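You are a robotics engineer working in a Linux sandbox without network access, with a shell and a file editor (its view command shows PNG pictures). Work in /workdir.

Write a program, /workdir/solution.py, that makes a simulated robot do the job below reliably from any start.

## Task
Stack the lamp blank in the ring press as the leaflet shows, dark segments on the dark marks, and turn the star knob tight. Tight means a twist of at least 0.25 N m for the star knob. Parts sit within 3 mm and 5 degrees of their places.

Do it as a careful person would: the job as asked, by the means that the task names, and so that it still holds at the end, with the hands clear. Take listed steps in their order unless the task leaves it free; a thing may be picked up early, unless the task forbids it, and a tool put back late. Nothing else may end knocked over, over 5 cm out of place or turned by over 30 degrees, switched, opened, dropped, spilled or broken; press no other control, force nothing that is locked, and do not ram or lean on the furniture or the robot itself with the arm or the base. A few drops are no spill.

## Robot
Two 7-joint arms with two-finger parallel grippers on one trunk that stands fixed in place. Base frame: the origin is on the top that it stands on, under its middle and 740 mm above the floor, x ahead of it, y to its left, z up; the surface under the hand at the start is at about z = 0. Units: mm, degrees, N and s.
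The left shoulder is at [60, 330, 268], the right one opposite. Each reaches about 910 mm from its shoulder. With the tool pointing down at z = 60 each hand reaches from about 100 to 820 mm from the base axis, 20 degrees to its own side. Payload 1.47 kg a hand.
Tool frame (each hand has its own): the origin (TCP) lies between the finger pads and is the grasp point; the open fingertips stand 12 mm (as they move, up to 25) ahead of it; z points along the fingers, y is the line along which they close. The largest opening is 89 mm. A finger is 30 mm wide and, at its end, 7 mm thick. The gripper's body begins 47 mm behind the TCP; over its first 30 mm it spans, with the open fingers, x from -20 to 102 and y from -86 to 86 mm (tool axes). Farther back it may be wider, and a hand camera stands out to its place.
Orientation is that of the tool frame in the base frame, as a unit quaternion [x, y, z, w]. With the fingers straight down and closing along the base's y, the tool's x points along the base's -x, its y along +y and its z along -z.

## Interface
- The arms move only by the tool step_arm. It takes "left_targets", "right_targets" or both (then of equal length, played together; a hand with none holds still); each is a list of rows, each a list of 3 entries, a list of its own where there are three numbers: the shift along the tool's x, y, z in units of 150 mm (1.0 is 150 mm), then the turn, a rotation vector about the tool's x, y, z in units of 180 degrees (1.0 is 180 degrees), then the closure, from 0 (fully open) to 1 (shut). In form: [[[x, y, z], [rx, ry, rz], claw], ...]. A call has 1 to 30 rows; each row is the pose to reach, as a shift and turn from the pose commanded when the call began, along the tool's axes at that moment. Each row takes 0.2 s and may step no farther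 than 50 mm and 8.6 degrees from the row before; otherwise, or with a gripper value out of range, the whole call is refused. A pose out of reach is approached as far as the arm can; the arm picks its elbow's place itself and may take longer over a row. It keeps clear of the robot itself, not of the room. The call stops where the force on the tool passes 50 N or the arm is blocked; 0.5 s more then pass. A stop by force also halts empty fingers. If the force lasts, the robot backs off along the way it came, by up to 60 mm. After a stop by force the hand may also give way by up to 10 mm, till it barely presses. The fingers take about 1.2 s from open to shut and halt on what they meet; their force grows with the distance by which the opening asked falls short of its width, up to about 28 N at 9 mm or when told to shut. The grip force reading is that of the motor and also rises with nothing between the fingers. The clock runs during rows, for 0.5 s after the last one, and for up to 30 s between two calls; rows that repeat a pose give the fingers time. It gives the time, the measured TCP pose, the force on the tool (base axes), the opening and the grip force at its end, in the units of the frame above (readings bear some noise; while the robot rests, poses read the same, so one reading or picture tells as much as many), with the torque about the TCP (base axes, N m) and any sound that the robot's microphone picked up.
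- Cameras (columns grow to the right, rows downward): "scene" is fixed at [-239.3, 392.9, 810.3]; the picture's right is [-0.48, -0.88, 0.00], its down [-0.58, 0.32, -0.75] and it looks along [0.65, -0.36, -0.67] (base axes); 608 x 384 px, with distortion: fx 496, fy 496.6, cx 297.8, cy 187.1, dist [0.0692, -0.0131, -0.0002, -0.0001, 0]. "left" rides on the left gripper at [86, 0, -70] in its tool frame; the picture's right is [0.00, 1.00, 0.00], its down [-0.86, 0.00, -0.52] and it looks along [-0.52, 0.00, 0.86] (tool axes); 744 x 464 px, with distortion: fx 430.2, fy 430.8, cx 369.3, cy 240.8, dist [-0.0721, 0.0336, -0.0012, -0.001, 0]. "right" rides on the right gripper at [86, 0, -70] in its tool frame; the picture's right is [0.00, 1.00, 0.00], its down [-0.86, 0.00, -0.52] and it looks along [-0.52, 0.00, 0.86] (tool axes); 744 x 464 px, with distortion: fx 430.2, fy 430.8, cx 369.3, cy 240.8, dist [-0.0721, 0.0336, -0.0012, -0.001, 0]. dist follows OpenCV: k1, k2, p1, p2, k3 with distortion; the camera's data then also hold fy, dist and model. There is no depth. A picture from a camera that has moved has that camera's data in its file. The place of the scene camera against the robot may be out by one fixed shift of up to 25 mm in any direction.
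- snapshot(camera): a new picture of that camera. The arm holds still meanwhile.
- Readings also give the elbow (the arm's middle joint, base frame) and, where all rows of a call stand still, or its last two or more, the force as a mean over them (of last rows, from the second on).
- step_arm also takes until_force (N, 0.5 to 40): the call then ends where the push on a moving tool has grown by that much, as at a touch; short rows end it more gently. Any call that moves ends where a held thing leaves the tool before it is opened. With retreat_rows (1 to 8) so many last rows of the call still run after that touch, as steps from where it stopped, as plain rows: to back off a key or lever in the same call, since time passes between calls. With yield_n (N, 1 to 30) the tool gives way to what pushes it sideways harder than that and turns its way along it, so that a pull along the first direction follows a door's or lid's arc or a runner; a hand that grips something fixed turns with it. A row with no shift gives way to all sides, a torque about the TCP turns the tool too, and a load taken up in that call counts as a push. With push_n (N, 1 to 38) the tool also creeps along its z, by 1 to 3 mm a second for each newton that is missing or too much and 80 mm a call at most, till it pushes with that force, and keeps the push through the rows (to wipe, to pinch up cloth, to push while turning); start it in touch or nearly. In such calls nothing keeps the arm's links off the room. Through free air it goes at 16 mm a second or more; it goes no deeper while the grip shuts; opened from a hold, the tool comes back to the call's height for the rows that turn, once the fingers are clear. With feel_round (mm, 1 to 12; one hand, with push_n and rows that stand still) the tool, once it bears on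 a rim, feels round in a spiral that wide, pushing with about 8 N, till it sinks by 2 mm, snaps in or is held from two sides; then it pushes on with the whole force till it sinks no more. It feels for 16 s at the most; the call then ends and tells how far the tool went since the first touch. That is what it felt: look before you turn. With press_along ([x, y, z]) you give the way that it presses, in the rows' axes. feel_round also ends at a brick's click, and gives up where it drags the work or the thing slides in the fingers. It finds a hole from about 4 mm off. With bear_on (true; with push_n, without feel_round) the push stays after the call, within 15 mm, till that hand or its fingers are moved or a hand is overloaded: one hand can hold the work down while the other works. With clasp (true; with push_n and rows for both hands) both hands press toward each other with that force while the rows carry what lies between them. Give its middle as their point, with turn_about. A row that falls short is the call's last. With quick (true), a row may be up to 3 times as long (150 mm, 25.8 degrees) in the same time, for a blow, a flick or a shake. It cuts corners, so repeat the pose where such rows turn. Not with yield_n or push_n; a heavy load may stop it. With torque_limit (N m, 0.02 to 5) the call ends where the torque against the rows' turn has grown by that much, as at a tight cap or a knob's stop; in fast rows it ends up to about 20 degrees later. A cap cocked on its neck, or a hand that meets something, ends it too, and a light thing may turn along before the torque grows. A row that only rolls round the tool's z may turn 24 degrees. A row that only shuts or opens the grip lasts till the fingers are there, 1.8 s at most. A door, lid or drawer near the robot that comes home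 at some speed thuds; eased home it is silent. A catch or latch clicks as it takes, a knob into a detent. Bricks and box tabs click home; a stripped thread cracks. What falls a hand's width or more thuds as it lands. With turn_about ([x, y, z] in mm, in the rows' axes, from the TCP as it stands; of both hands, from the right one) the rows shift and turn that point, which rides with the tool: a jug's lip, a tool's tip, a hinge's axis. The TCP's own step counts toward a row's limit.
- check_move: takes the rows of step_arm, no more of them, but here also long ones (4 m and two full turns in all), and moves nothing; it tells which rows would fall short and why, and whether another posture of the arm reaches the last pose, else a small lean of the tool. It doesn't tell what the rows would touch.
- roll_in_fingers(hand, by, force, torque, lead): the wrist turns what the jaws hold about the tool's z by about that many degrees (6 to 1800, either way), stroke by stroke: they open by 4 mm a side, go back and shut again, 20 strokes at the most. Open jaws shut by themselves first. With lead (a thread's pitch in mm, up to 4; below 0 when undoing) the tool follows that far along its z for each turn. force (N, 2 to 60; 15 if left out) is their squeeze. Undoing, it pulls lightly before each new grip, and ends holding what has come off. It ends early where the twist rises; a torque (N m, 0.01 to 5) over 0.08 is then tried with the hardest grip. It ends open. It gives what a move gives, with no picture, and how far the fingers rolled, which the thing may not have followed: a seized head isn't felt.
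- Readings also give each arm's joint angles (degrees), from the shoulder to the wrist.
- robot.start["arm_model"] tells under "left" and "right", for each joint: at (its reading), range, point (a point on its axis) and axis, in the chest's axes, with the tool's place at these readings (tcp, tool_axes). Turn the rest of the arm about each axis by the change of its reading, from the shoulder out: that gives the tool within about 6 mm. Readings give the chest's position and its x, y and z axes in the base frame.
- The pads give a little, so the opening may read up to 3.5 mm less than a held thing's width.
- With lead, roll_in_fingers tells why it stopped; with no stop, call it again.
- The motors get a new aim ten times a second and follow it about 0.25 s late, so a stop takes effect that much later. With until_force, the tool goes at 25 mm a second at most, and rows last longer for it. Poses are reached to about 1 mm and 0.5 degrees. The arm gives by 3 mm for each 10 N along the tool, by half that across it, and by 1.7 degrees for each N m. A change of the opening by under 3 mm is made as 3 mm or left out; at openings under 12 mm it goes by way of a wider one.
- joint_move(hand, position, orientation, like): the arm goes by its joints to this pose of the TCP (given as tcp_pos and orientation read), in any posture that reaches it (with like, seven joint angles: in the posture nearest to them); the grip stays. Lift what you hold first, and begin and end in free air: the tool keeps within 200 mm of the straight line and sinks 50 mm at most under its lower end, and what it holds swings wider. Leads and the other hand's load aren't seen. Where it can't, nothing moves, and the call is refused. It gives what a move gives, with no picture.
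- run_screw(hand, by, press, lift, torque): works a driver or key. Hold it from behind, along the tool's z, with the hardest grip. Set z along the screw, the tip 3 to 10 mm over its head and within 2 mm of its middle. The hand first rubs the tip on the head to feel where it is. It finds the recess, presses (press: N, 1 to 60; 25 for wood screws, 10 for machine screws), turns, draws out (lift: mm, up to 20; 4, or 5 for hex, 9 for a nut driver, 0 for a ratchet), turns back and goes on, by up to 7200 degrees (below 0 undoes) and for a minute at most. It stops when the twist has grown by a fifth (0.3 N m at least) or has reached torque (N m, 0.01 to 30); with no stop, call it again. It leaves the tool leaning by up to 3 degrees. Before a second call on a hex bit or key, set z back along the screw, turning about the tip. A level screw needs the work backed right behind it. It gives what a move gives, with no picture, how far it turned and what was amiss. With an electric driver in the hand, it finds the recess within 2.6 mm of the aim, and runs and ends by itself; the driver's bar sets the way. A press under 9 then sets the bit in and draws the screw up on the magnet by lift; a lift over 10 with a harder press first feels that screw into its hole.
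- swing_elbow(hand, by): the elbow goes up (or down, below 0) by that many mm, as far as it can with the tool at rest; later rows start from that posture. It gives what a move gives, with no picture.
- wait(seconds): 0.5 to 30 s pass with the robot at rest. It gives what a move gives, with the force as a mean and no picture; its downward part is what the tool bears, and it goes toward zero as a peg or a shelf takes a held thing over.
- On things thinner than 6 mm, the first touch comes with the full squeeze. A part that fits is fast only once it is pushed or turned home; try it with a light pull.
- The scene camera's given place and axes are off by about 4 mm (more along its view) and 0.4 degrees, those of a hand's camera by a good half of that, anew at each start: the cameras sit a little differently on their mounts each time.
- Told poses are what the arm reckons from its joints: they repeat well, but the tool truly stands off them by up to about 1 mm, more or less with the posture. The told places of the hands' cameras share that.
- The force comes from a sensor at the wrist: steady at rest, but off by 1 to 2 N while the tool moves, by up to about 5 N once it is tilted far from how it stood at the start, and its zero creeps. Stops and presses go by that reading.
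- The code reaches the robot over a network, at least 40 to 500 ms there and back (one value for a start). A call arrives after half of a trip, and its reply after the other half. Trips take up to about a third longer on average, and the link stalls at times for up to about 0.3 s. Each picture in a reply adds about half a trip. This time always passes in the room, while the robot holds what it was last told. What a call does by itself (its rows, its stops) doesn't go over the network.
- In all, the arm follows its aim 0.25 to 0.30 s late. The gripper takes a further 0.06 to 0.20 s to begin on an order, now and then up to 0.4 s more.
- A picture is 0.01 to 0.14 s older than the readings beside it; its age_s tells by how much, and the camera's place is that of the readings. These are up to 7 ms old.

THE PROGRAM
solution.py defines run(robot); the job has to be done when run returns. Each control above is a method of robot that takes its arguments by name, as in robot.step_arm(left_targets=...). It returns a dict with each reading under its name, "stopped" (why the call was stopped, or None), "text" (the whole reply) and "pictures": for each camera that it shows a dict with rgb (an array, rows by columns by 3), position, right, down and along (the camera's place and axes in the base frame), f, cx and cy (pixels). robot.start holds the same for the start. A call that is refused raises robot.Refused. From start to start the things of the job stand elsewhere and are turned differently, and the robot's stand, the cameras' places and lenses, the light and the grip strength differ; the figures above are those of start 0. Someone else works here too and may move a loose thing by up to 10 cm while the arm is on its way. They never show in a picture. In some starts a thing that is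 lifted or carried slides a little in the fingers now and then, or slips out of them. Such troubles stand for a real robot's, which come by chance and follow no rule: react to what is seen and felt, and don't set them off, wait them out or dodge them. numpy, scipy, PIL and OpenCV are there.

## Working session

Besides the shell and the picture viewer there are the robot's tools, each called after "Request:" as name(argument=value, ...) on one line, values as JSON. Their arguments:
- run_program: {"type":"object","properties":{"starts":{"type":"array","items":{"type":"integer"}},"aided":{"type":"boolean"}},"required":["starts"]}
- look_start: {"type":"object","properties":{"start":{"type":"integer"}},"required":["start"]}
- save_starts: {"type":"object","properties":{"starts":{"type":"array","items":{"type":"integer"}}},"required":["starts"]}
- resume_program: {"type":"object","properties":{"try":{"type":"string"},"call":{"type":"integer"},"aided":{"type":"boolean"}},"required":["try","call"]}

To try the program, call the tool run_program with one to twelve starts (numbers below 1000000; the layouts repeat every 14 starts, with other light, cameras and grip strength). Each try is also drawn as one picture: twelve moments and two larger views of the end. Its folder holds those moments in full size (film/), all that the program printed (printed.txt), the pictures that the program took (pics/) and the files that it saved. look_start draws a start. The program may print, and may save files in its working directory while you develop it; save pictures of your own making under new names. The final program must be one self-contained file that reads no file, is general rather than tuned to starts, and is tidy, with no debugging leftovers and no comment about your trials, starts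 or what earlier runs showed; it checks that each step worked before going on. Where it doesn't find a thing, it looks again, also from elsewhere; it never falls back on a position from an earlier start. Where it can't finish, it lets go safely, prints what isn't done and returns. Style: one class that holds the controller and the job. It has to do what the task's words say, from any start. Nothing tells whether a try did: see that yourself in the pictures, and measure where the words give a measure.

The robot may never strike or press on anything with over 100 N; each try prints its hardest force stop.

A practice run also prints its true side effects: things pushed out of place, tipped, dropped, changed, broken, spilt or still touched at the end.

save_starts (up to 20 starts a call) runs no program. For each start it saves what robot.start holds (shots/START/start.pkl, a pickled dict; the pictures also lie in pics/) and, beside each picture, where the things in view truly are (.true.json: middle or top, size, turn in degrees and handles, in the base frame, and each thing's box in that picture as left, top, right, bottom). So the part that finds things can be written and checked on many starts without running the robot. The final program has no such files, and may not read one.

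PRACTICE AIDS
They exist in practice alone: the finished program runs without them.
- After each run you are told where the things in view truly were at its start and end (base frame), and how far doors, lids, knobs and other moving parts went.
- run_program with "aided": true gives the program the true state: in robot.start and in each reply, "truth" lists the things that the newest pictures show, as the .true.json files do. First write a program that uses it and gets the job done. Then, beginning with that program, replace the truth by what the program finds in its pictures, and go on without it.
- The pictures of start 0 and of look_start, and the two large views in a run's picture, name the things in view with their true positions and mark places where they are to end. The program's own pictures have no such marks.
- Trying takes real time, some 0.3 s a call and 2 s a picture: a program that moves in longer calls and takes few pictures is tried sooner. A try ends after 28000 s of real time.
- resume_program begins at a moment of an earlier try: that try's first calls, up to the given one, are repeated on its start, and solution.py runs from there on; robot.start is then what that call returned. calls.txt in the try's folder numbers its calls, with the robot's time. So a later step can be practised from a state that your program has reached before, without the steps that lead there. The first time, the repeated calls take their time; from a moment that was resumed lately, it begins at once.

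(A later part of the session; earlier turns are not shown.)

```bash
cd /workdir && cat src/f_job.py
```

```text
# ---------------------------------------------------------------- the job

STROKE = 210.0
TRAVEL_COST = 0.4
CARD_JAWS = 50.0


def without(things, *gone):
    return [thing for thing in things if not any(thing is other for other in gone)]


class LampBlankJob:
    """Looks round, plans each move against what it has seen, and builds the stack part by part."""

    def __init__(self, robot):
        self.robot, self.state = robot, robot.start
        self.random = np.random.default_rng(1)
        self.closure = {hand: 0.0 for hand in HANDS}
        self.mounts = {hand: np.zeros(6) for hand in HANDS}
        self.grey = {hand: np.float32(1) for hand in HANDS}
        self.press = self.sides = self.card = self.card_home = self.held = None
        self.loose, self.stack, self.sightings, self.mishaps = [], [], [], []
        self.places, self.unseen, self.tight = np.zeros((0, 3)), np.zeros(0), False
        self.astray = 0

    # ------------------------------------------------------------ readings

    def tool(self, hand):
        return pose(self.state[hand + '_tcp_pos'], Rotation.from_quat(self.state[hand + '_orientation']).as_matrix())

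    def joints(self, hand):
        return np.array(self.state[hand + '_joint angles'], float)

    def opening(self, hand):
        return float(self.state[hand + '_opening'])

    def force(self, hand):
        return np.array(self.state[hand + '_wrist_force'], float)

    def wound(self, hand):
        """The last joint's angle, counted as a roll of the tool."""
        return self.joints(hand)[6] * JOINT_SIGN[hand][6]

    # ------------------------------------------------------------ moving

    def rows_to(self, hand, goals, step):
        """Rows that lead in straight lines through some tool poses."""
        rows, last = [], np.zeros(6)
        for goal in goals:
            move = inverse(self.tool(hand)) @ goal
            end = np.r_[move[:3, 3], Rotation.from_matrix(move[:3, :3]).as_rotvec(degrees=True)]
            count = int(max(norm((end - last)[:3]) / step, norm((end - last)[3:]) / 8)) + 1
            rows += [[list(row[:3] / 150), list(row[3:] / 180), self.closure[hand]]
                     for row in np.linspace(last, end, count + 1)[1:]]
            last = end
        return rows

    def slide(self, hand, *goals, step=25.0, **stops):
        """Moves the tool straight through some poses; tells whether it got there without a stop."""
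        self.state = self.robot.step_arm(**{hand + '_targets': self.rows_to(hand, goals, step)[:30]}, **stops)
        return not self.state['stopped'] and norm(self.tool(hand)[:3, 3] - goals[-1][:3, 3]) < 4

    def roll(self, hand, by, step=21.0, **stops):
        """Turns the tool about its own z, which is clockwise where it points down."""
        angles = np.linspace(0, by, int(abs(by) / step) + 2)[1:]
        rows = [[[0, 0, 0], [0, 0, angle / 180], self.closure[hand]] for angle in angles]
        self.state = self.robot.step_arm(**{hand + '_targets': rows}, **stops)

    def set_jaws(self, hand, opening):
        self.closure[hand] = float(np.clip(1 - opening / FULL_OPENING, 0, 1))
        self.state = self.robot.step_arm(**{hand + '_targets': [[[0, 0, 0], [0, 0, 0], self.closure[hand]]]})

    def leans(self, hand):
        """Whether the last move has left an arm bearing on something."""
        def told():
            return any(line.startswith(f'the {hand} ') and 'leant' in line for line in self.state['text'].splitlines())

        if told():
            self.state = self.robot.wait(seconds=0.5)
        return told()

    def swing(self, hand, joints, splits=3):
        """One move by the joints, made in halves if it is refused, and taken back if it ends against something.
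        Tells whether the arm came to stand as planned."""
        start, goal = self.joints(hand), tool_pose(hand, joints)
        try:
            self.state = self.robot.joint_move(hand=hand, position=list(goal[:3, 3]), like=list(joints),
                                               orientation=list(Rotation.from_matrix(goal[:3, :3]).as_quat()))
        except self.robot.Refused:
            return splits > 0 and self.swing(hand, (start + joints) / 2, splits - 1) and self.swing(hand, joints, splits - 1)
        stopped, astray = self.state['stopped'], norm(arm_balls(hand, self.joints(hand)) - arm_balls(hand, joints)).max()
        if splits > 0 and self.leans(hand):
            self.swing(hand, start, 0)
            return False
        return not stopped and astray < 45 and norm(self.tool(hand)[:3, 3] - goal[:3, 3]) < 5

    def follow(self, hand, path):
        """Follows a path in pieces so short that the arm's own way between their ends is the planned one."""
        for start, end in zip(path, path[1:]):
            tcp = link_frames(hand, np.linspace(start, end, 20))[0][:, 6]
            pieces = max(np.abs((end - start) / (40, 30, 40, 40, 60, 50, 150)).max(), norm(np.diff(tcp, axis=0)).sum() / 260)
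            if not all(self.swing(hand, joints) for joints in np.linspace(start, end, int(pieces) + 2)[1:]):
                return False
        return True

    def travel(self, hand, options):
        """Takes the arm round all obstacles to the best of some postures. Gives its index, or None."""
        penalty = np.zeros(len(options.cost))
        for least in (-13, -16, -19, -22):
            cost = options.cost + penalty + TRAVEL_COST * joint_distance(options.joints, self.joints(hand))
            best = np.argsort(cost)[:8]
            best = best[cost[best] < cost[best[0]] + 25]
            self.make_way(hand, options.joints[best[:1]])
            gauge = self.gauge(hand)
            best = best[gauge(options.joints[best]).min(1) > least]
            path = find_path(gauge, self.joints(hand), options.joints[best], self.random) if len(best) else None
            loaded = self.held and self.held.hand == hand
            if path is not None and self.follow(hand, low_path(hand, gauge, path, footing(self.held)) if loaded else path):
                return int(np.argmin(joint_distance(options.joints, path[-1])))
            if loaded and not self.holds():
                break
            self.mishaps.append((hand, options.joints[np.argmin(cost)]))
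            penalty += 80 * nearness(options.joints, options.joints[np.argmin(cost)])
        return None

    def make_way(self, hand, goals):
        """Folds the other arm away if it stands near the way to some postures."""
        other = HANDS[hand == 'left']
        centres, radii = all_balls(hand, np.linspace(self.joints(hand), goals, 6), self.carried(hand))

        def room_left(joints):
            """The room beside the other arm's outer links along the way, and beside its shoulder at the end."""
            its_centres, its_radii = all_balls(other, joints, self.carried(other))
            room = (norm(centres[..., None, :] - its_centres) - radii[:, None]).min((1, 2)) - its_radii
            return np.r_[room[:, 11:].min(), room[-1, 4:11].min()]

        def crowding(joints):
            return (np.maximum(((160, 80), (36, 36)) - room_left(joints), 0) * ((2, 4), (20, 30))).sum()

        if (room_left(self.joints(other)) < (70, 40)).any():
            rests = self.rests(other)
            cost = rests.cost + np.array([crowding(joints) for joints in rests.joints])
            if cost.min() < crowding(self.joints(other)) - 20:
                cost += TRAVEL_COST * joint_distance(rests.joints, self.joints(other))
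                gauge = self.gauge(other)
                for index in np.argsort(cost)[:4]:
                    path = find_path(gauge, self.joints(other), rests.joints[index:index + 1], self.random, 250)
                    if path is not None and self.follow(other, path):
                        break

    def rests(self, hand):
        """Free postures with the hand pointing down, well above the table and if possible over it."""
        joints = self.random.uniform((-160, -50, -50, 70, 0, -25, 0), (160, 40, 50, 155, 0, 25, 0), (1500, 7))
        joints[:, 5] += 180 - joints[:, 3] - joints[:, 1]
        joints = joints * JOINT_SIGN[hand] + np.eye(7)[6] * self.joints(hand).clip(-120, 120)
        slack, tcp = self.gauge(hand)(joints).min(1), link_frames(hand, joints)[0][:, 6]
        cost = 3 * np.maximum(20 - slack, 0) + 1e3 * (slack < -3) + np.maximum(230 - tcp[:, 2], 0) + strain(joints)
        cost += 0.3 * np.maximum(-inside_table(self.press, self.sides, tcp), 0)
        best = np.argsort(cost)[:300]
        return Record(joints=joints[best], cost=cost[best])

    # ------------------------------------------------------------ what there is to keep clear of

    def card_bodies(self):
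        return [] if self.card is None else card_solids(self.card)

    def stack_bodies(self):
        return [body for part in self.stack for body in part_solids(part.kind, part.frame)]

    def blocks(self):
        """The prisms of the press and of all parts known to lie flat."""
        parts = self.stack + [part for part in self.loose if on_table(part.frame)]
        return placed(PRESS_PRISMS, self.press) + [block for part in parts for block in placed(prisms(part.kind), part.frame)]

    def room_bodies(self, hand):
        """Walls and the fixed parts of the robot, each with the distance to keep from it."""
        other = HANDS[hand == 'left']
        fixed = TRUNK + PEDESTALS[other] + PEDESTALS[hand][2:] + [post(*SHOULDER[other][:2], 66, 340, 210)]
        return [(wall, 24) for wall in side_solids(self.press, self.sides)] + [(body, 18) for body in fixed] + [(CEILING, 0)]

    def table_bodies(self):
        """The table, with room for any part that lies on it, and what stands higher on it."""
        x, y = self.press[:2, 3]
        tall = [post(x, y, ROD_RADIUS, ROD_TOP)] + [post(x, y, 84, 45)] * bool(self.stack)
        tall += [body for part in self.stack[8:] for body in part_solids(part.kind, part.frame)]
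        return [(TABLE, 42)] + [(body, 15) for body in tall] + [(body, 18) for body in self.card_bodies()]

    def carried(self, hand, held=None):
        held = held or self.held
        if held and held.hand == hand:
            return np.vstack([hand_balls(held.width), load_balls(part_solids(held.kind, held.frame))])
        return hand_balls(self.opening(hand))

    def gauge(self, hand, planned=None):
        """The gauge for an arm as things stand or, for a planned load, with the other arm out of the way.
        A load also has to stay low, over the table and fairly upright."""
        other, held = HANDS[hand == 'left'], planned or self.held
        gauge = make_gauge(hand, self.room_bodies(hand) + self.table_bodies(), self.carried(hand, held),
                           None if planned else all_balls(other, self.joints(other), self.carried(other)))

        def loaded(joints):
            origins, axes = link_frames(hand, np.atleast_2d(joints))
            return np.c_[gauge(joints), 340 - origins[:, 6, 2], inside_table(self.press, self.sides, origins[:, 6]),
                         300 * (axes[:, 6, 2] @ footing(held)[:3, 2] - 0.6)]
        return loaded if held and held.hand == hand else gauge

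    # ------------------------------------------------------------ planning

    def approaches(self, hand, ways, opening, bodies, load=(), tolls=None):
        """The postures from which the hand can follow one of some ways, each a list of tool poses, with their costs.
        The ways may have tolls, which add to these."""
        carried = np.vstack([hand_balls(opening), load_balls(load)])
        room = make_gauge(hand, self.room_bodies(hand), carried)
        above, low = (make_gauge(hand, self.table_bodies(), balls) for balls in (carried, carried[:0]))
        points, found = hand_points(opening), []
        for index, tools in enumerate(ways):
            last = postures(hand, tools[-1])
            gap = hand_gap(tools, points, bodies) if len(last) else 0
            joints = postures(hand, tools[0])[::2] if gap > 2.5 else []
            if len(joints) == 0:
                continue
            chain, slack = joints, np.minimum(room(joints).min(1), above(joints).min(1) + 30)
            usable, cost = above(joints).min(1) > -11, strain(joints) + 4 * max(9 - gap, 0)
            cost += 0 if tolls is None else tolls[index]
            for tool in tools[1:]:
                following = np.vstack([postures(hand, tool), np.full(7, 1e3)])
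                jumps = joint_distance(chain[:, None], following)
                chain, usable = following[jumps.argmin(1)], usable & (jumps.min(1) < 40)
                slack = np.minimum(slack, np.minimum(room(chain).min(1), low(chain).min(1) + 6))
                cost += strain(chain) / (len(tools) - 1) + 2 * np.maximum(jumps.min(1) - 18, 0)
            cost += np.maximum(30 - slack, 0) ** 2 / 12
            cost += sum(60 * nearness(joints, shunned) for whose, shunned in self.mishaps if whose == hand)
            found += [(cost[k], index, joints[k]) for k in np.argsort(cost) if usable[k] and slack[k] > -8][:40]
        found = sorted(found, key=lambda item: item[0])[:360]
        if not found:
            return None
        cost, index, joints = map(np.array, zip(*found))
        return Record(cost=cost, index=index, joints=joints)

    def neighbours(self, but=None):
        """The solids that a hand near the table has to miss."""
        parts = [body for part in without(self.loose, but) for body in part_solids(part.kind, part.frame)]
        grown = [solid(body.frame, body.half, skin=5) for body in self.card_bodies()]
        return parts + grown + press_solids(self.press) + FIXTURES + HULLS

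    def seats(self, kind):
        """The free places of a kind of part in the press."""
        if 'segment' not in kind:
            top = self.stack[-1].frame[2, 3] + KINDS[self.stack[-1].kind].height
            return [raised(self.press, top)]
        seats = [self.press @ flat_pose(0, 0, 90 * k + 45 * (kind == 'pale segment')) @ pose((SLOT_RADIUS, 0, PLATE_TOP))
                 for k in range(4)]
        return [seat for seat in seats if all(apart(seat, part.frame) > 20 for part in self.stack)]

    @staticmethod
    def ways_in(kind, seat):
        """Lists of poses through which a part can go to its seat; it is aimed from the second.
        Segments come in from outside over the fence, so that they wedge their neighbours apart; where room is short
        out there, they lean in a little."""
        if 'segment' in kind:
            return [[seat @ pose((x, 0, z), turn(1, -tip)) for x, z in ((start, 80), (out, 46), (out, 8), (0, 8), (0, 0))]
                    for start, out, tip in ((28, 6, 0), (8, 6, 0), (3, 3, 3.5))]
        return [[raised(seat, ROD_TOP + above - seat[2, 3]) for above in (45, 20)] + [seat]]

    def plan_put(self, load, spot=None):
        """Options for taking a load to a spot on the table or, with none given, to a seat in the press."""
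        places = [place @ flat_pose(0, 0, yaw) @ load.rest for place in (self.seats(load.kind) if spot is None else [spot])
                  for yaw in (range(0, 360, 20) if load.kind == 'star knob' else symmetries(load.kind))]
        if spot is None:
            ways = [way for place in places for way in self.ways_in(load.kind, place)]
            bodies = [body for body in self.neighbours() if body.frame[2, 3] + body.half[2] > FENCE_TOP + 1]
        else:
            ways, bodies = [[raised(place, HOVER), place] for place in places], self.neighbours() + self.stack_bodies()
        options = self.approaches(load.hand, [[frame @ inverse(load.frame) for frame in way] for way in ways], load.width + 2,
                                  bodies, part_solids(load.kind, load.frame),
                                  [12 * tilt_of(way[-1]) * (spot is None) for way in ways])
        return options and Record(**vars(options), ways=ways)

    def plan_grip(self, hand, part, grip):
        """Options for taking a part with a grip, from straight above if there is room, else along the fingers."""
        corners = np.vstack([box_corners(*box) for box in finger_boxes(grip.width) + finger_boxes(grip.width + 18) + BODY_BOXES])
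        tools = [frame @ grip.tool for frame in like_poses(part)]
        tools = [tool for tool in tools if carry(tool, corners)[:, 2].min() > 0.4 and len(postures(hand, tool))]
        if not tools:
            return None
        bodies, points = self.neighbours(part) + self.stack_bodies(), part_points(part.kind)
        real = without(bodies, *HULLS)
        least = min(hand_gap([part.frame], points, real) - 0.5, 5)
        for play, slant in ((18, 0), (9, 0), (18, 1), (9, 1)):
            ways = [[shifted(tool, way_off(tool, slant)), tool] for tool in tools
                    if hand_gap([part.frame, shifted(part.frame, way_off(tool, slant))], points, real) > least]
            options = self.approaches(hand, ways, grip.width + play, bodies, tolls=[60 * abs(way[1][2, 1]) for way in ways])
            if options:
                options.cost += 40 * (play < 18) + 20 * slant + grip.doubt
                return Record(**vars(options), ways=ways, hand=hand, part=part, grip=grip, play=play, spot=None)
        return None

    def best_plan(self, pairs, limit=np.inf):
        """The cheapest of some pairs of a pick and a put that have a free way between them and cost less than limit.
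        The pick's costs then include what follows."""
        choices = [Record(pick=pick, put=put, first=TRAVEL_COST * joint_distance(pick.joints, self.joints(pick.hand))[:, None],
                          cost=pick.cost[:, None] + put.cost + TRAVEL_COST * joint_distance(pick.joints[:, None], put.joints))
                   for pick, put in pairs if pick and put]
        for _ in range(6 * bool(choices)):
            choice = min(choices, key=lambda choice: (choice.first + choice.cost).min())
            pick, put, totals = choice.pick, choice.put, choice.first + choice.cost
            i, j = np.unravel_index(totals.argmin(), totals.shape)
            if totals[i, j] > limit:
                break
            load = load_of(pick.hand, pick.part.kind, pick.grip)
            path = find_path(self.gauge(pick.hand, load), pick.joints[i], put.joints[j:j + 1], self.random, 150)
            like_pick = nearness(pick.joints, pick.joints[i])
            if path is not None:
                return Record(**{**vars(pick), 'cost': choice.cost.min(1) + 200 * (like_pick < 0.2)}, total=totals[i, j])
            choice.cost += 400 * np.outer(like_pick, nearness(put.joints, put.joints[j])) ** 0.25
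        return None

    def plan_transfer(self, parts):
        """How to bring one of some like parts into the press: straight or, where that is awkward or it doesn't lie
        flat on the table, by way of a spot where it is gripped anew."""
        kind = parts[0].kind
        puts = [(hand, grip, self.plan_put(load_of(hand, kind, grip))) for hand in HANDS for grip in fitting_grips(kind)]
        puts = [entry for entry in puts if entry[2]]
        if not puts:
            return None
        best = self.best_plan((self.plan_grip(hand, part, grip), put) for part in parts if on_table(part.frame)
                              for hand, grip, put in puts)
        least = min(put.cost.min() + grip.doubt for _, grip, put in puts)
        for part in parts:
            if best is None or best.total > least + 190:
                best = self.plan_fetch(part, puts, least, np.inf if best is None else best.total - 30) or best
        return best

    def plan_fetch(self, part, puts, least, limit):
        """A plan that takes a part to a spot from which it goes into the press at not much over the least cost."""
        picks = (self.plan_grip(hand, part, grip) for grip in fetching_grips(part.kind) for hand in HANDS)
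        picks = sorted(islice(filter(None, picks), 12), key=lambda pick: pick.cost.min())[:5]
        if not picks or picks[0].cost.min() + least > limit:
            return None
        others, self.loose, plan = self.loose, without(self.loose, part), None
        for k, spot in enumerate(self.spots(part, {hand for hand, _, _ in puts}, picks[0].hand)):
            there = Record(kind=part.kind, frame=spot)
            onward = self.best_plan(((self.plan_grip(hand, there, grip), put) for hand, grip, put in puts), least + 130 + 2 * k)
            plan = onward and self.best_plan((pick, self.plan_put(load_of(pick.hand, part.kind, pick.grip), spot)) for pick in picks)
            if plan:
                plan.spot, plan.total = spot, plan.total + onward.cost.min()
                break
        self.loose = others
        return plan if plan and plan.total < limit else None

    def spots(self, part, takers, bringer):
        """Free places on the table, those first that both arms concerned reach with ease."""
        points = level_grid(flat_pose(300, 0), 600, 30, 10).reshape(-1, 3)
        size = norm(prisms(part.kind)[0][0]).max()
        bodies = self.neighbours(part)
        room = np.min([gap_to(body, points) for body in bodies] + [inside_table(self.press, self.sides, points) - 40], 0) - size

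        def unease(hand):
            return np.maximum(np.abs(norm(points[:, :2] - SHOULDER[hand][:2]) - 470) - 90, 0)

        cost = np.min([unease(hand) for hand in takers], 0) + unease(bringer) + 2 * np.maximum(90 - room, 0)
        cost += 0.1 * norm(points - self.press[:3, 3]) + 1e4 * (room < 15)
        cost += np.maximum(190 - room, 0) * (tilt_of(part.frame) > 60)
        cost += 30 * (norm(points[:, None] - self.places[self.unseen > 0.5]) < size + 30).sum(1)
        chosen = []
        for point in points[np.argsort(cost)[:int((cost < 1e4).sum())]]:
            if len(chosen) < 20 and all(norm(point - other) > 70 for other in chosen):
                chosen.append(point)
        return [flat_pose(*point[:2], yaw) for point in chosen
                for yaw in (range(0, 360, 45) if 'segment' in part.kind else (0,))]

    def plan_card(self, spots):
        """How to take the leaflet to one of some spots, which are given with their costs."""
        card, self.card, pairs = self.card, None, []
        bodies = self.neighbours() + self.stack_bodies()
        for hand, grip in product(HANDS, card_grips()):
            ways = [card_way(card @ grip.tool)]
            own = hand_gap(ways[0][:2], hand_points(CARD_JAWS), card_solids(card))
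            pick = self.approaches(hand, ways, CARD_JAWS, bodies) if own > 4 else None
            if pick:
                ways = [card_way(spot @ TENT @ grip.tool)[::-1] for spot, _ in spots]
                put = self.approaches(hand, ways, CARD_JAWS, bodies, card_solids(inverse(grip.tool)), [cost for _, cost in spots])
                pairs.append((Record(**vars(pick), hand=hand, part=Record(kind='leaflet'), grip=grip, put=put, ways=ways), put))
        plan, self.card = self.best_plan(pairs), card
        return plan

    def card_spots(self):
        """Places for the pitched leaflet with their costs: off the press, the parts and what hasn't been seen."""
        bodies = [body for part in self.loose for body in part_solids(part.kind, part.frame)] + FIXTURES
        rims = np.vstack([solid_corners(body) for body in bodies + [post(*self.press[:2, 3], 170, 10)]])
        taken = at_height(np.unique(rims[:, :2].round(), axis=0), 10)
        points, spots = level_grid(self.press, 630, 30, 0).reshape(-1, 3), []
        for yaw in range(0, 360, 15):
            corners = points[:, None] + solid_corners(TENT_ROOM) @ turn(2, yaw).T
            inside = points[inside_table(self.press, self.sides, corners).min(1) > 25]
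            room, cover = (gap_to(TENT_ROOM, (others - inside[:, None]) @ turn(2, yaw)) for others in (taken, self.places))
            costs = 3 * np.maximum(90 - room.min(1), 0) + 4 * (cover < 40) @ self.unseen.clip(0, 1)
            spots += [(flat_pose(*point[:2], yaw), cost) for point, cost, gap in zip(inside, costs, room.min(1)) if gap > 15]
        return sorted(spots, key=lambda spot: spot[1])[:300]
```

```bash
cd /workdir && sed -n 1,290p src/g_work.py
```

```text
    # ------------------------------------------------------------ looking

    def look(self, hand, picture=None):
        """A new view from a hand's camera, with balanced colours and the robot masked out."""
        view = make_view(picture or self.robot.snapshot(camera=hand)['pictures'][hand], hand, self.tool(hand))
        view.frame = view.told @ twist_pose(self.mounts[hand])
        view.rgb /= self.grey[hand]
        hide_robot(view, *({one: reading(one) for one in HANDS} for reading in (self.joints, self.tool, self.opening)))
        return view

    def look_round(self):
        """Four views from each hand; only the last joint turns, since the room isn't known yet."""
        views = []
        for hand in HANDS:
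            joints = self.joints(hand)
            views.append(self.look(hand))
            for roll in sorted(wrap(joints[6] + np.array([90, 180, 270])), key=lambda angle: abs(angle - joints[6])):
                self.swing(hand, np.r_[joints[:6], np.clip(roll, -155, 155)])
                views.append(self.look(hand))
            grey = table_grey(views[-4:])
            self.grey[hand] = self.grey[hand] * grey
            for view in views[-4:]:
                view.rgb /= grey
        return views

    def survey(self):
        """Finds the press, calibrates the cameras on it, and finds the leaflet, the walls and the parts.
        Tells whether the press was found."""
        for _ in range(3):
            views = self.look_round()
            press = find_press(views)
            if press is not None:
                break
            for hand in HANDS:
                self.slide(hand, raised(self.tool(hand), 60), until_force=8)
        else:
            return False
        masks = [mask_without(view, press_solids(press)[2:]) for view in views]
        press, self.mounts = fit_mounts(views, masks, press, self.opening('left'))
        self.press = raised(press, -press[2, 3])
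        self.card = find_card(views, [mask_without(view, press_solids(self.press)) for view in views])
        masks = [mask_without(view, press_solids(self.press) + self.card_bodies(), 6) for view in views]
        self.sides = find_table(views, masks, self.press)
        self.places = self.open_places()
        self.unseen = 1.0 * (self.places[:, 2] < PLATE_TOP)
        self.take_stock(views)
        return True

    def open_places(self):
        """A grid over all of the table and the press where a part could lie."""
        points, (plate, _, rod) = level_grid(self.press, 900, 30, 10).reshape(-1, 3), press_solids(self.press)
        points[gap_to(plate, points) < 12, 2] = 70
        bodies = [solid(rod.frame, rod.half, 30)] + self.card_bodies() + FIXTURES
        room = np.min([gap_to(body, points) for body in bodies] + [inside_table(self.press, self.sides, points)], 0)
        reach = np.min([norm(points[:, :2] - SHOULDER[hand][:2]) for hand in HANDS], 0)
        return points[(room > 12) & (reach < 900)]

    def take_stock(self, views):
        """Brings the list of loose parts up to date with what some views show."""
        hidden = press_solids(self.press) + self.stack_bodies() + self.card_bodies()
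        masks = [table_mask(view, mask_without(view, hidden, 3), self.press, self.sides) for view in views]
        if self.held:
            blank_part(views, masks, self.held.kind, self.tool(self.held.hand) @ self.held.frame, 12)
        probes = self.places[:, None] + box_corners((-22, -22, -10), (22, 22, 16))
        for view, mask in zip(views, masks):
            shown = ramp((sample(mask, project(view, probes)) > 0).mean(1), 0.6, 0.9)
            self.unseen *= 1 - shown * sureness(view.frame[:3, 3], self.places)
        for part in sorted(self.loose, key=lambda part: norm(part.frame[:3, 3] - views[0].frame[:3, 3])):
            self.check_part(part, views[0], masks[0])
            if any(part is other for other in self.loose):
                blank_part(views, masks, part.kind, part.frame, 4)
        for part in find_parts(views, masks):
            if all(apart(part.frame, other.frame) > 28 for other in self.loose):
                part.seen_from, part.seen_in = min(norm(view.frame[:3, 3] - part.frame[:3, 3]) for view in views), views[0].told
                self.loose.append(part)

    def check_part(self, part, view, mask):
        """Corrects a loose part's place by a view, or forgets the part if the view shows that it is gone."""
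        shown, distance = share_shown(view, mask, part.kind, part.frame), norm(view.frame[:3, 3] - part.frame[:3, 3])
        if shown > 0.45 and distance < 520 and on_table(part.frame):
            found = find_again(view, mask, part)
            if found and (distance < max(part.seen_from, 260) or apart(found.frame, part.frame) > 6):
                part.frame, part.seen_from, part.seen_in = found.frame, distance, view.told
            elif not found and shown > 0.9 and distance < 400:
                self.forget(part)

    def forget(self, part):
        self.loose = without(self.loose, part)
        self.suspect(part.frame[:3, 3], 170)

    def suspect(self, place, radius):
        """Marks the table round a place as to be looked at again."""
        self.unseen = np.maximum(self.unseen, 20 * np.exp(-2 * norm(self.places[:, :2] - place[:2]) / (0.6 * radius)))

    def doubt_surplus(self):
        """Where a kind has more parts than it should, one was mistaken: the least sure one is to be found anew."""
        for kind in KINDS:
            parts = [part for part in self.loose if part.kind == kind]
            if len(parts) > self.missing().count(kind):
                part = max(parts, key=lambda part: part.seen_from)
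                if part.seen_from > 380 or self.random.random() < 0.4:
                    self.forget(part)

    def search(self, kind):
        """Takes the look that is likeliest to show a missing part, by what hasn't been seen well of the table.
        While a part is astray, one that seems to lie flat is examined too."""
        self.doubt_surplus()
        odds = self.unseen * np.exp(-(norm(self.places - self.press[:3, 3]) / 500) ** 2)
        crowd, targets = np.exp(-(norm(self.places[:, None] - self.places) / 120) ** 2) @ odds, []
        for _ in range(4):
            targets.append(self.places[crowd.argmax()])
            crowd *= norm(self.places - targets[-1]) > 220
        tools = [viewing_pose(target, yaw, lean, 330) for target in targets for lean in (5, 31, 55)
                 for yaw in np.arange(self.random.uniform(0, 30), 360, 30)]
        shown = np.array([in_sight(tool, self.places, self.screens()) for tool in tools])
        index, view = self.look_from(tools, 500 * (1 - shown @ odds / (shown @ odds).max()))
        self.unseen *= 1 - 0.6 * shown[np.argmax(shown @ odds) if view is None else index]
        if view is None:
            return
        known = list(self.loose)
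        self.take_stock([view])
        fresh = [part for part in without(self.loose, *known) if part.kind == kind]
        if self.astray or not fresh:
            self.loose = without(self.loose, *fresh)
            found = self.examine(kind, [view])
            self.astray = 0 if found else max(self.astray - 1, 0)
            for part in [found] if found else fresh:
                self.note(part)

    def screens(self):
        """The solids that may hide a place."""
        return FIXTURES + self.card_bodies() + self.stack_bodies()

    def look_aside(self, target, views, distance=270):
        """A view of a place from another side than those of some views, or None."""
        tools = [viewing_pose(target, yaw, lean, distance) for lean in (-8, 10, 55)
                 for yaw in np.arange(self.random.uniform(0, 20), 360, 20)]
        tolls = np.array([600 * (in_sight(tool, target[None], self.screens())[0] == 0) for tool in tools], float)
        sights = np.array([carry(tool, CAMERA_PLACE) - target for tool in tools]) / distance
        for view in views:
            sight = view.frame[:3, 3] - target
            tolls += 400 * np.exp(-(norm(sights - sight / norm(sight)) / 0.55) ** 2)
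        return self.look_from(tools, tolls)[1]

    def examine(self, kind, views):
        """Looks in some views for a part that may lie any way, on anything; a likely one is looked at from three
        sides in all. Gives the part, or None."""
        views, centre = list(views), on_level(views[0], [views[0].centre], 20)[0]
        while True:
            masks = [table_mask(view, mask_without(view, press_solids(self.press)[2:] + self.card_bodies(), 3),
                                self.press, self.sides) for view in views]
            frame, score = find_stray(views, masks, kind, self.blocks(), centre, self.random)
            if score < 0.22 + 0.04 * len(views):
                return None
            centre = carry(frame, (0, 0, KINDS[kind].height / 2))
            part = Record(kind=kind, frame=frame, seen_from=300, seen_in=None)
            part.frame = min(like_poses(part, 360), key=tilt_of)
            view = None if len(views) == 3 or on_table(part.frame) and score > 0.8 else self.look_aside(centre, views)
            if view is None:
                return part
            views.append(view)

    def note(self, part):
        """Adds a part to the stack if it lies in a free seat, else to the loose ones."""
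        for seat in self.seats(part.kind) if part.kind != 'star knob' else ():
            if min(moved_by(frame, seat) for frame in like_poses(part, 2)) < 4.5:
                return self.stack.append(Record(kind=part.kind, frame=seat))
        if on_table(part.frame):
            part.frame = flat_pose(*part.frame[:2, 3], yaw_of(part.frame))
        self.loose.append(part)

    def inspect(self, segments, views):
        """Makes sure that stacked segments lie in their seats, from up to three sides. One that doesn't is loose again."""
        def doubted():
            masks = [mask_without(view, press_solids(self.press)[2:]) for view in views]
            return [part for part in segments if not any(lies_at(*seen, part.kind, part.frame) for seen in zip(views, masks))]

        for _ in range(3 - len(views)):
            segments = doubted()
            view = segments and self.look_aside(np.mean([part.frame[:3, 3] for part in segments], 0) + (0, 0, 26), views)
            views = views + [view] * bool(view)
        for part in doubted() if views else ():
            self.stack = without(self.stack, part)
            self.note(self.examine(part.kind, views[::-1]) or part)

    def look_from(self, tools, tolls):
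        """Looks with either hand from the best of some tool poses. Gives its index and the view, or None for both."""
        plans = []
        for hand in HANDS:
            options = self.approaches(hand, [[tool] for tool in tools], self.opening(hand), [], tolls=tolls)
            if options:
                sights = np.array([carry(tools[k], CAMERA_PLACE + np.outer(range(90, 331, 40), CAMERA_AXIS)) for k in options.index])
                gaps = norm(sights[:, :, None] - arm_balls(hand, options.joints)[:, None]) - ARM_BALLS[:, 4]
                options.cost += 3 * np.maximum(60 - gaps.min((1, 2)), 0)
                plans.append(((options.cost + TRAVEL_COST * joint_distance(options.joints, self.joints(hand))).min(), hand, options))
        for _, hand, options in sorted(plans, key=lambda plan: plan[0]):
            index = self.travel(hand, options)
            if index is not None:
                return options.index[index], self.look(hand)
        return None, None

    # ------------------------------------------------------------ handling parts

    def holds(self):
        return 0.91 * self.held.width < self.opening(self.held.hand) < self.held.width + 3

    def touch_down(self, hand, goal, force=4.0, beyond=3.5):
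        """Lowers the tool to somewhat beyond a pose, the last of the way slowly, till it touches.
        Gives how far above the pose it stopped."""
        if self.tool(hand)[2, 3] < goal[2, 3] + 13 or self.slide(hand, raised(goal, 11), step=4, until_force=force + 4):
            self.slide(hand, raised(goal, -beyond), step=1.2, until_force=force)
        return self.tool(hand)[2, 3] - goal[2, 3]

    def feel_round(self, hand, width):
        """Lets the held part, which bears on a rim, feel for its way down."""
        rows = [[[0, 0, 0], [0, 0, 0], self.closure[hand]]] * 5
        self.state = self.robot.step_arm(**{hand + '_targets': rows}, push_n=8, feel_round=width,
                                         press_along=list(-self.tool(hand)[2, :3]))

    def lift_to(self, hand, z):
        self.slide(hand, raised(self.tool(hand), z - self.tool(hand)[2, 3]), step=12)

    def pick(self, plan):
        """Takes a part as planned, after a last look at it; tells whether the hand holds it."""
        hand, part, grip = plan.hand, plan.part, plan.grip
        self.set_jaws(hand, grip.width + plan.play)
        index = self.travel(hand, plan)
        if index is None:
            return False
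        away = np.subtract(*plan.ways[plan.index[index]])[:3, 3]
        view = self.look(hand)
        self.take_stock([view])
        if on_table(part.frame) and part.seen_in is not view.told:
            self.forget(part)
            return False
        hover = self.tool(hand)
        tool = min((frame @ grip.tool for frame in like_poses(part, 2)), key=lambda tool: turn_between(tool, hover))
        bodies = self.neighbours(part) + self.stack_bodies()
        if apart(shifted(tool, away), hover) > 18 or turn_between(tool, hover) > 14 or hand_gap(
                [hover, shifted(tool, 0.65 * away), tool], hand_points(self.opening(hand)), bodies) < 1:
            return False
        posture = self.joints(hand)
        self.slide(hand, shifted(tool, 0.65 * away))
        if self.slide(hand, tool, step=4, until_force=6):
            self.set_jaws(hand, 0)
            self.held = load_of(hand, part.kind, grip)
            self.held.frame[::2, 3] = (inverse(self.tool(hand)) @ tool @ self.held.frame)[::2, 3]
            self.held.first = self.held.frame
        self.loose = without(self.loose, part)
        if not (self.held and self.holds()):
            self.lose(hand, grip.width + plan.play)
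            self.mishaps.append((hand, posture))
        self.slide(hand, shifted(tool, away), step=12)
        return self.held is not None and self.check_hold() is not None

    def check_hold(self):
        """Looks how the held part lies in the fingers. Gives the view, or None if the part is gone."""
        if not self.holds():
            return self.lose(self.held.hand)
        view = self.look(self.held.hand)
        frame = fit_hold(view, self.held.kind, self.held.frame) if tilt_of(self.held.rest) < 1 else None
        self.held.frame = self.held.frame if frame is None else frame
        return view

    def lose(self, hand, opening=60):
        """Notes that the part which a hand should hold is astray near it; the next few looks are for that part."""
        self.held, self.astray = None, 4
        self.suspect(self.tool(hand)[:3, 3], 200)
        self.set_jaws(hand, opening)

    def sight_press(self, view):
        """The press as a near view shows it, which is what counts for a part seen in the same view.
        The mean of these sightings becomes the press's known place."""
        mask = mask_without(view, press_solids(self.press)[2:])
        blank_part([view], [mask], self.held.kind, self.tool(self.held.hand) @ self.held.frame, 6)
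        for part in self.stack:
            blank_part([view], [mask], part.kind, part.frame, 5)
        frame, share, count = fit_edges([view], [mask], press_edges(), self.press, ON_TABLE_NEAR, (8, 6, 4, 3, 2, 2))
        if share < 0.5 or count < 25:
            return self.press
        self.sightings.append(frame[:2, 3])
        self.press = flat_pose(*np.median(self.sightings, 0), yaw_of(self.press))
        return frame

    def aim(self, over):
        """Holds the part at a pose and looks, until its hold is known. Gives the last view, or None if it is gone."""
        for _ in range(3):
            hold = self.held.frame
            self.slide(self.held.hand, over @ inverse(hold))
```

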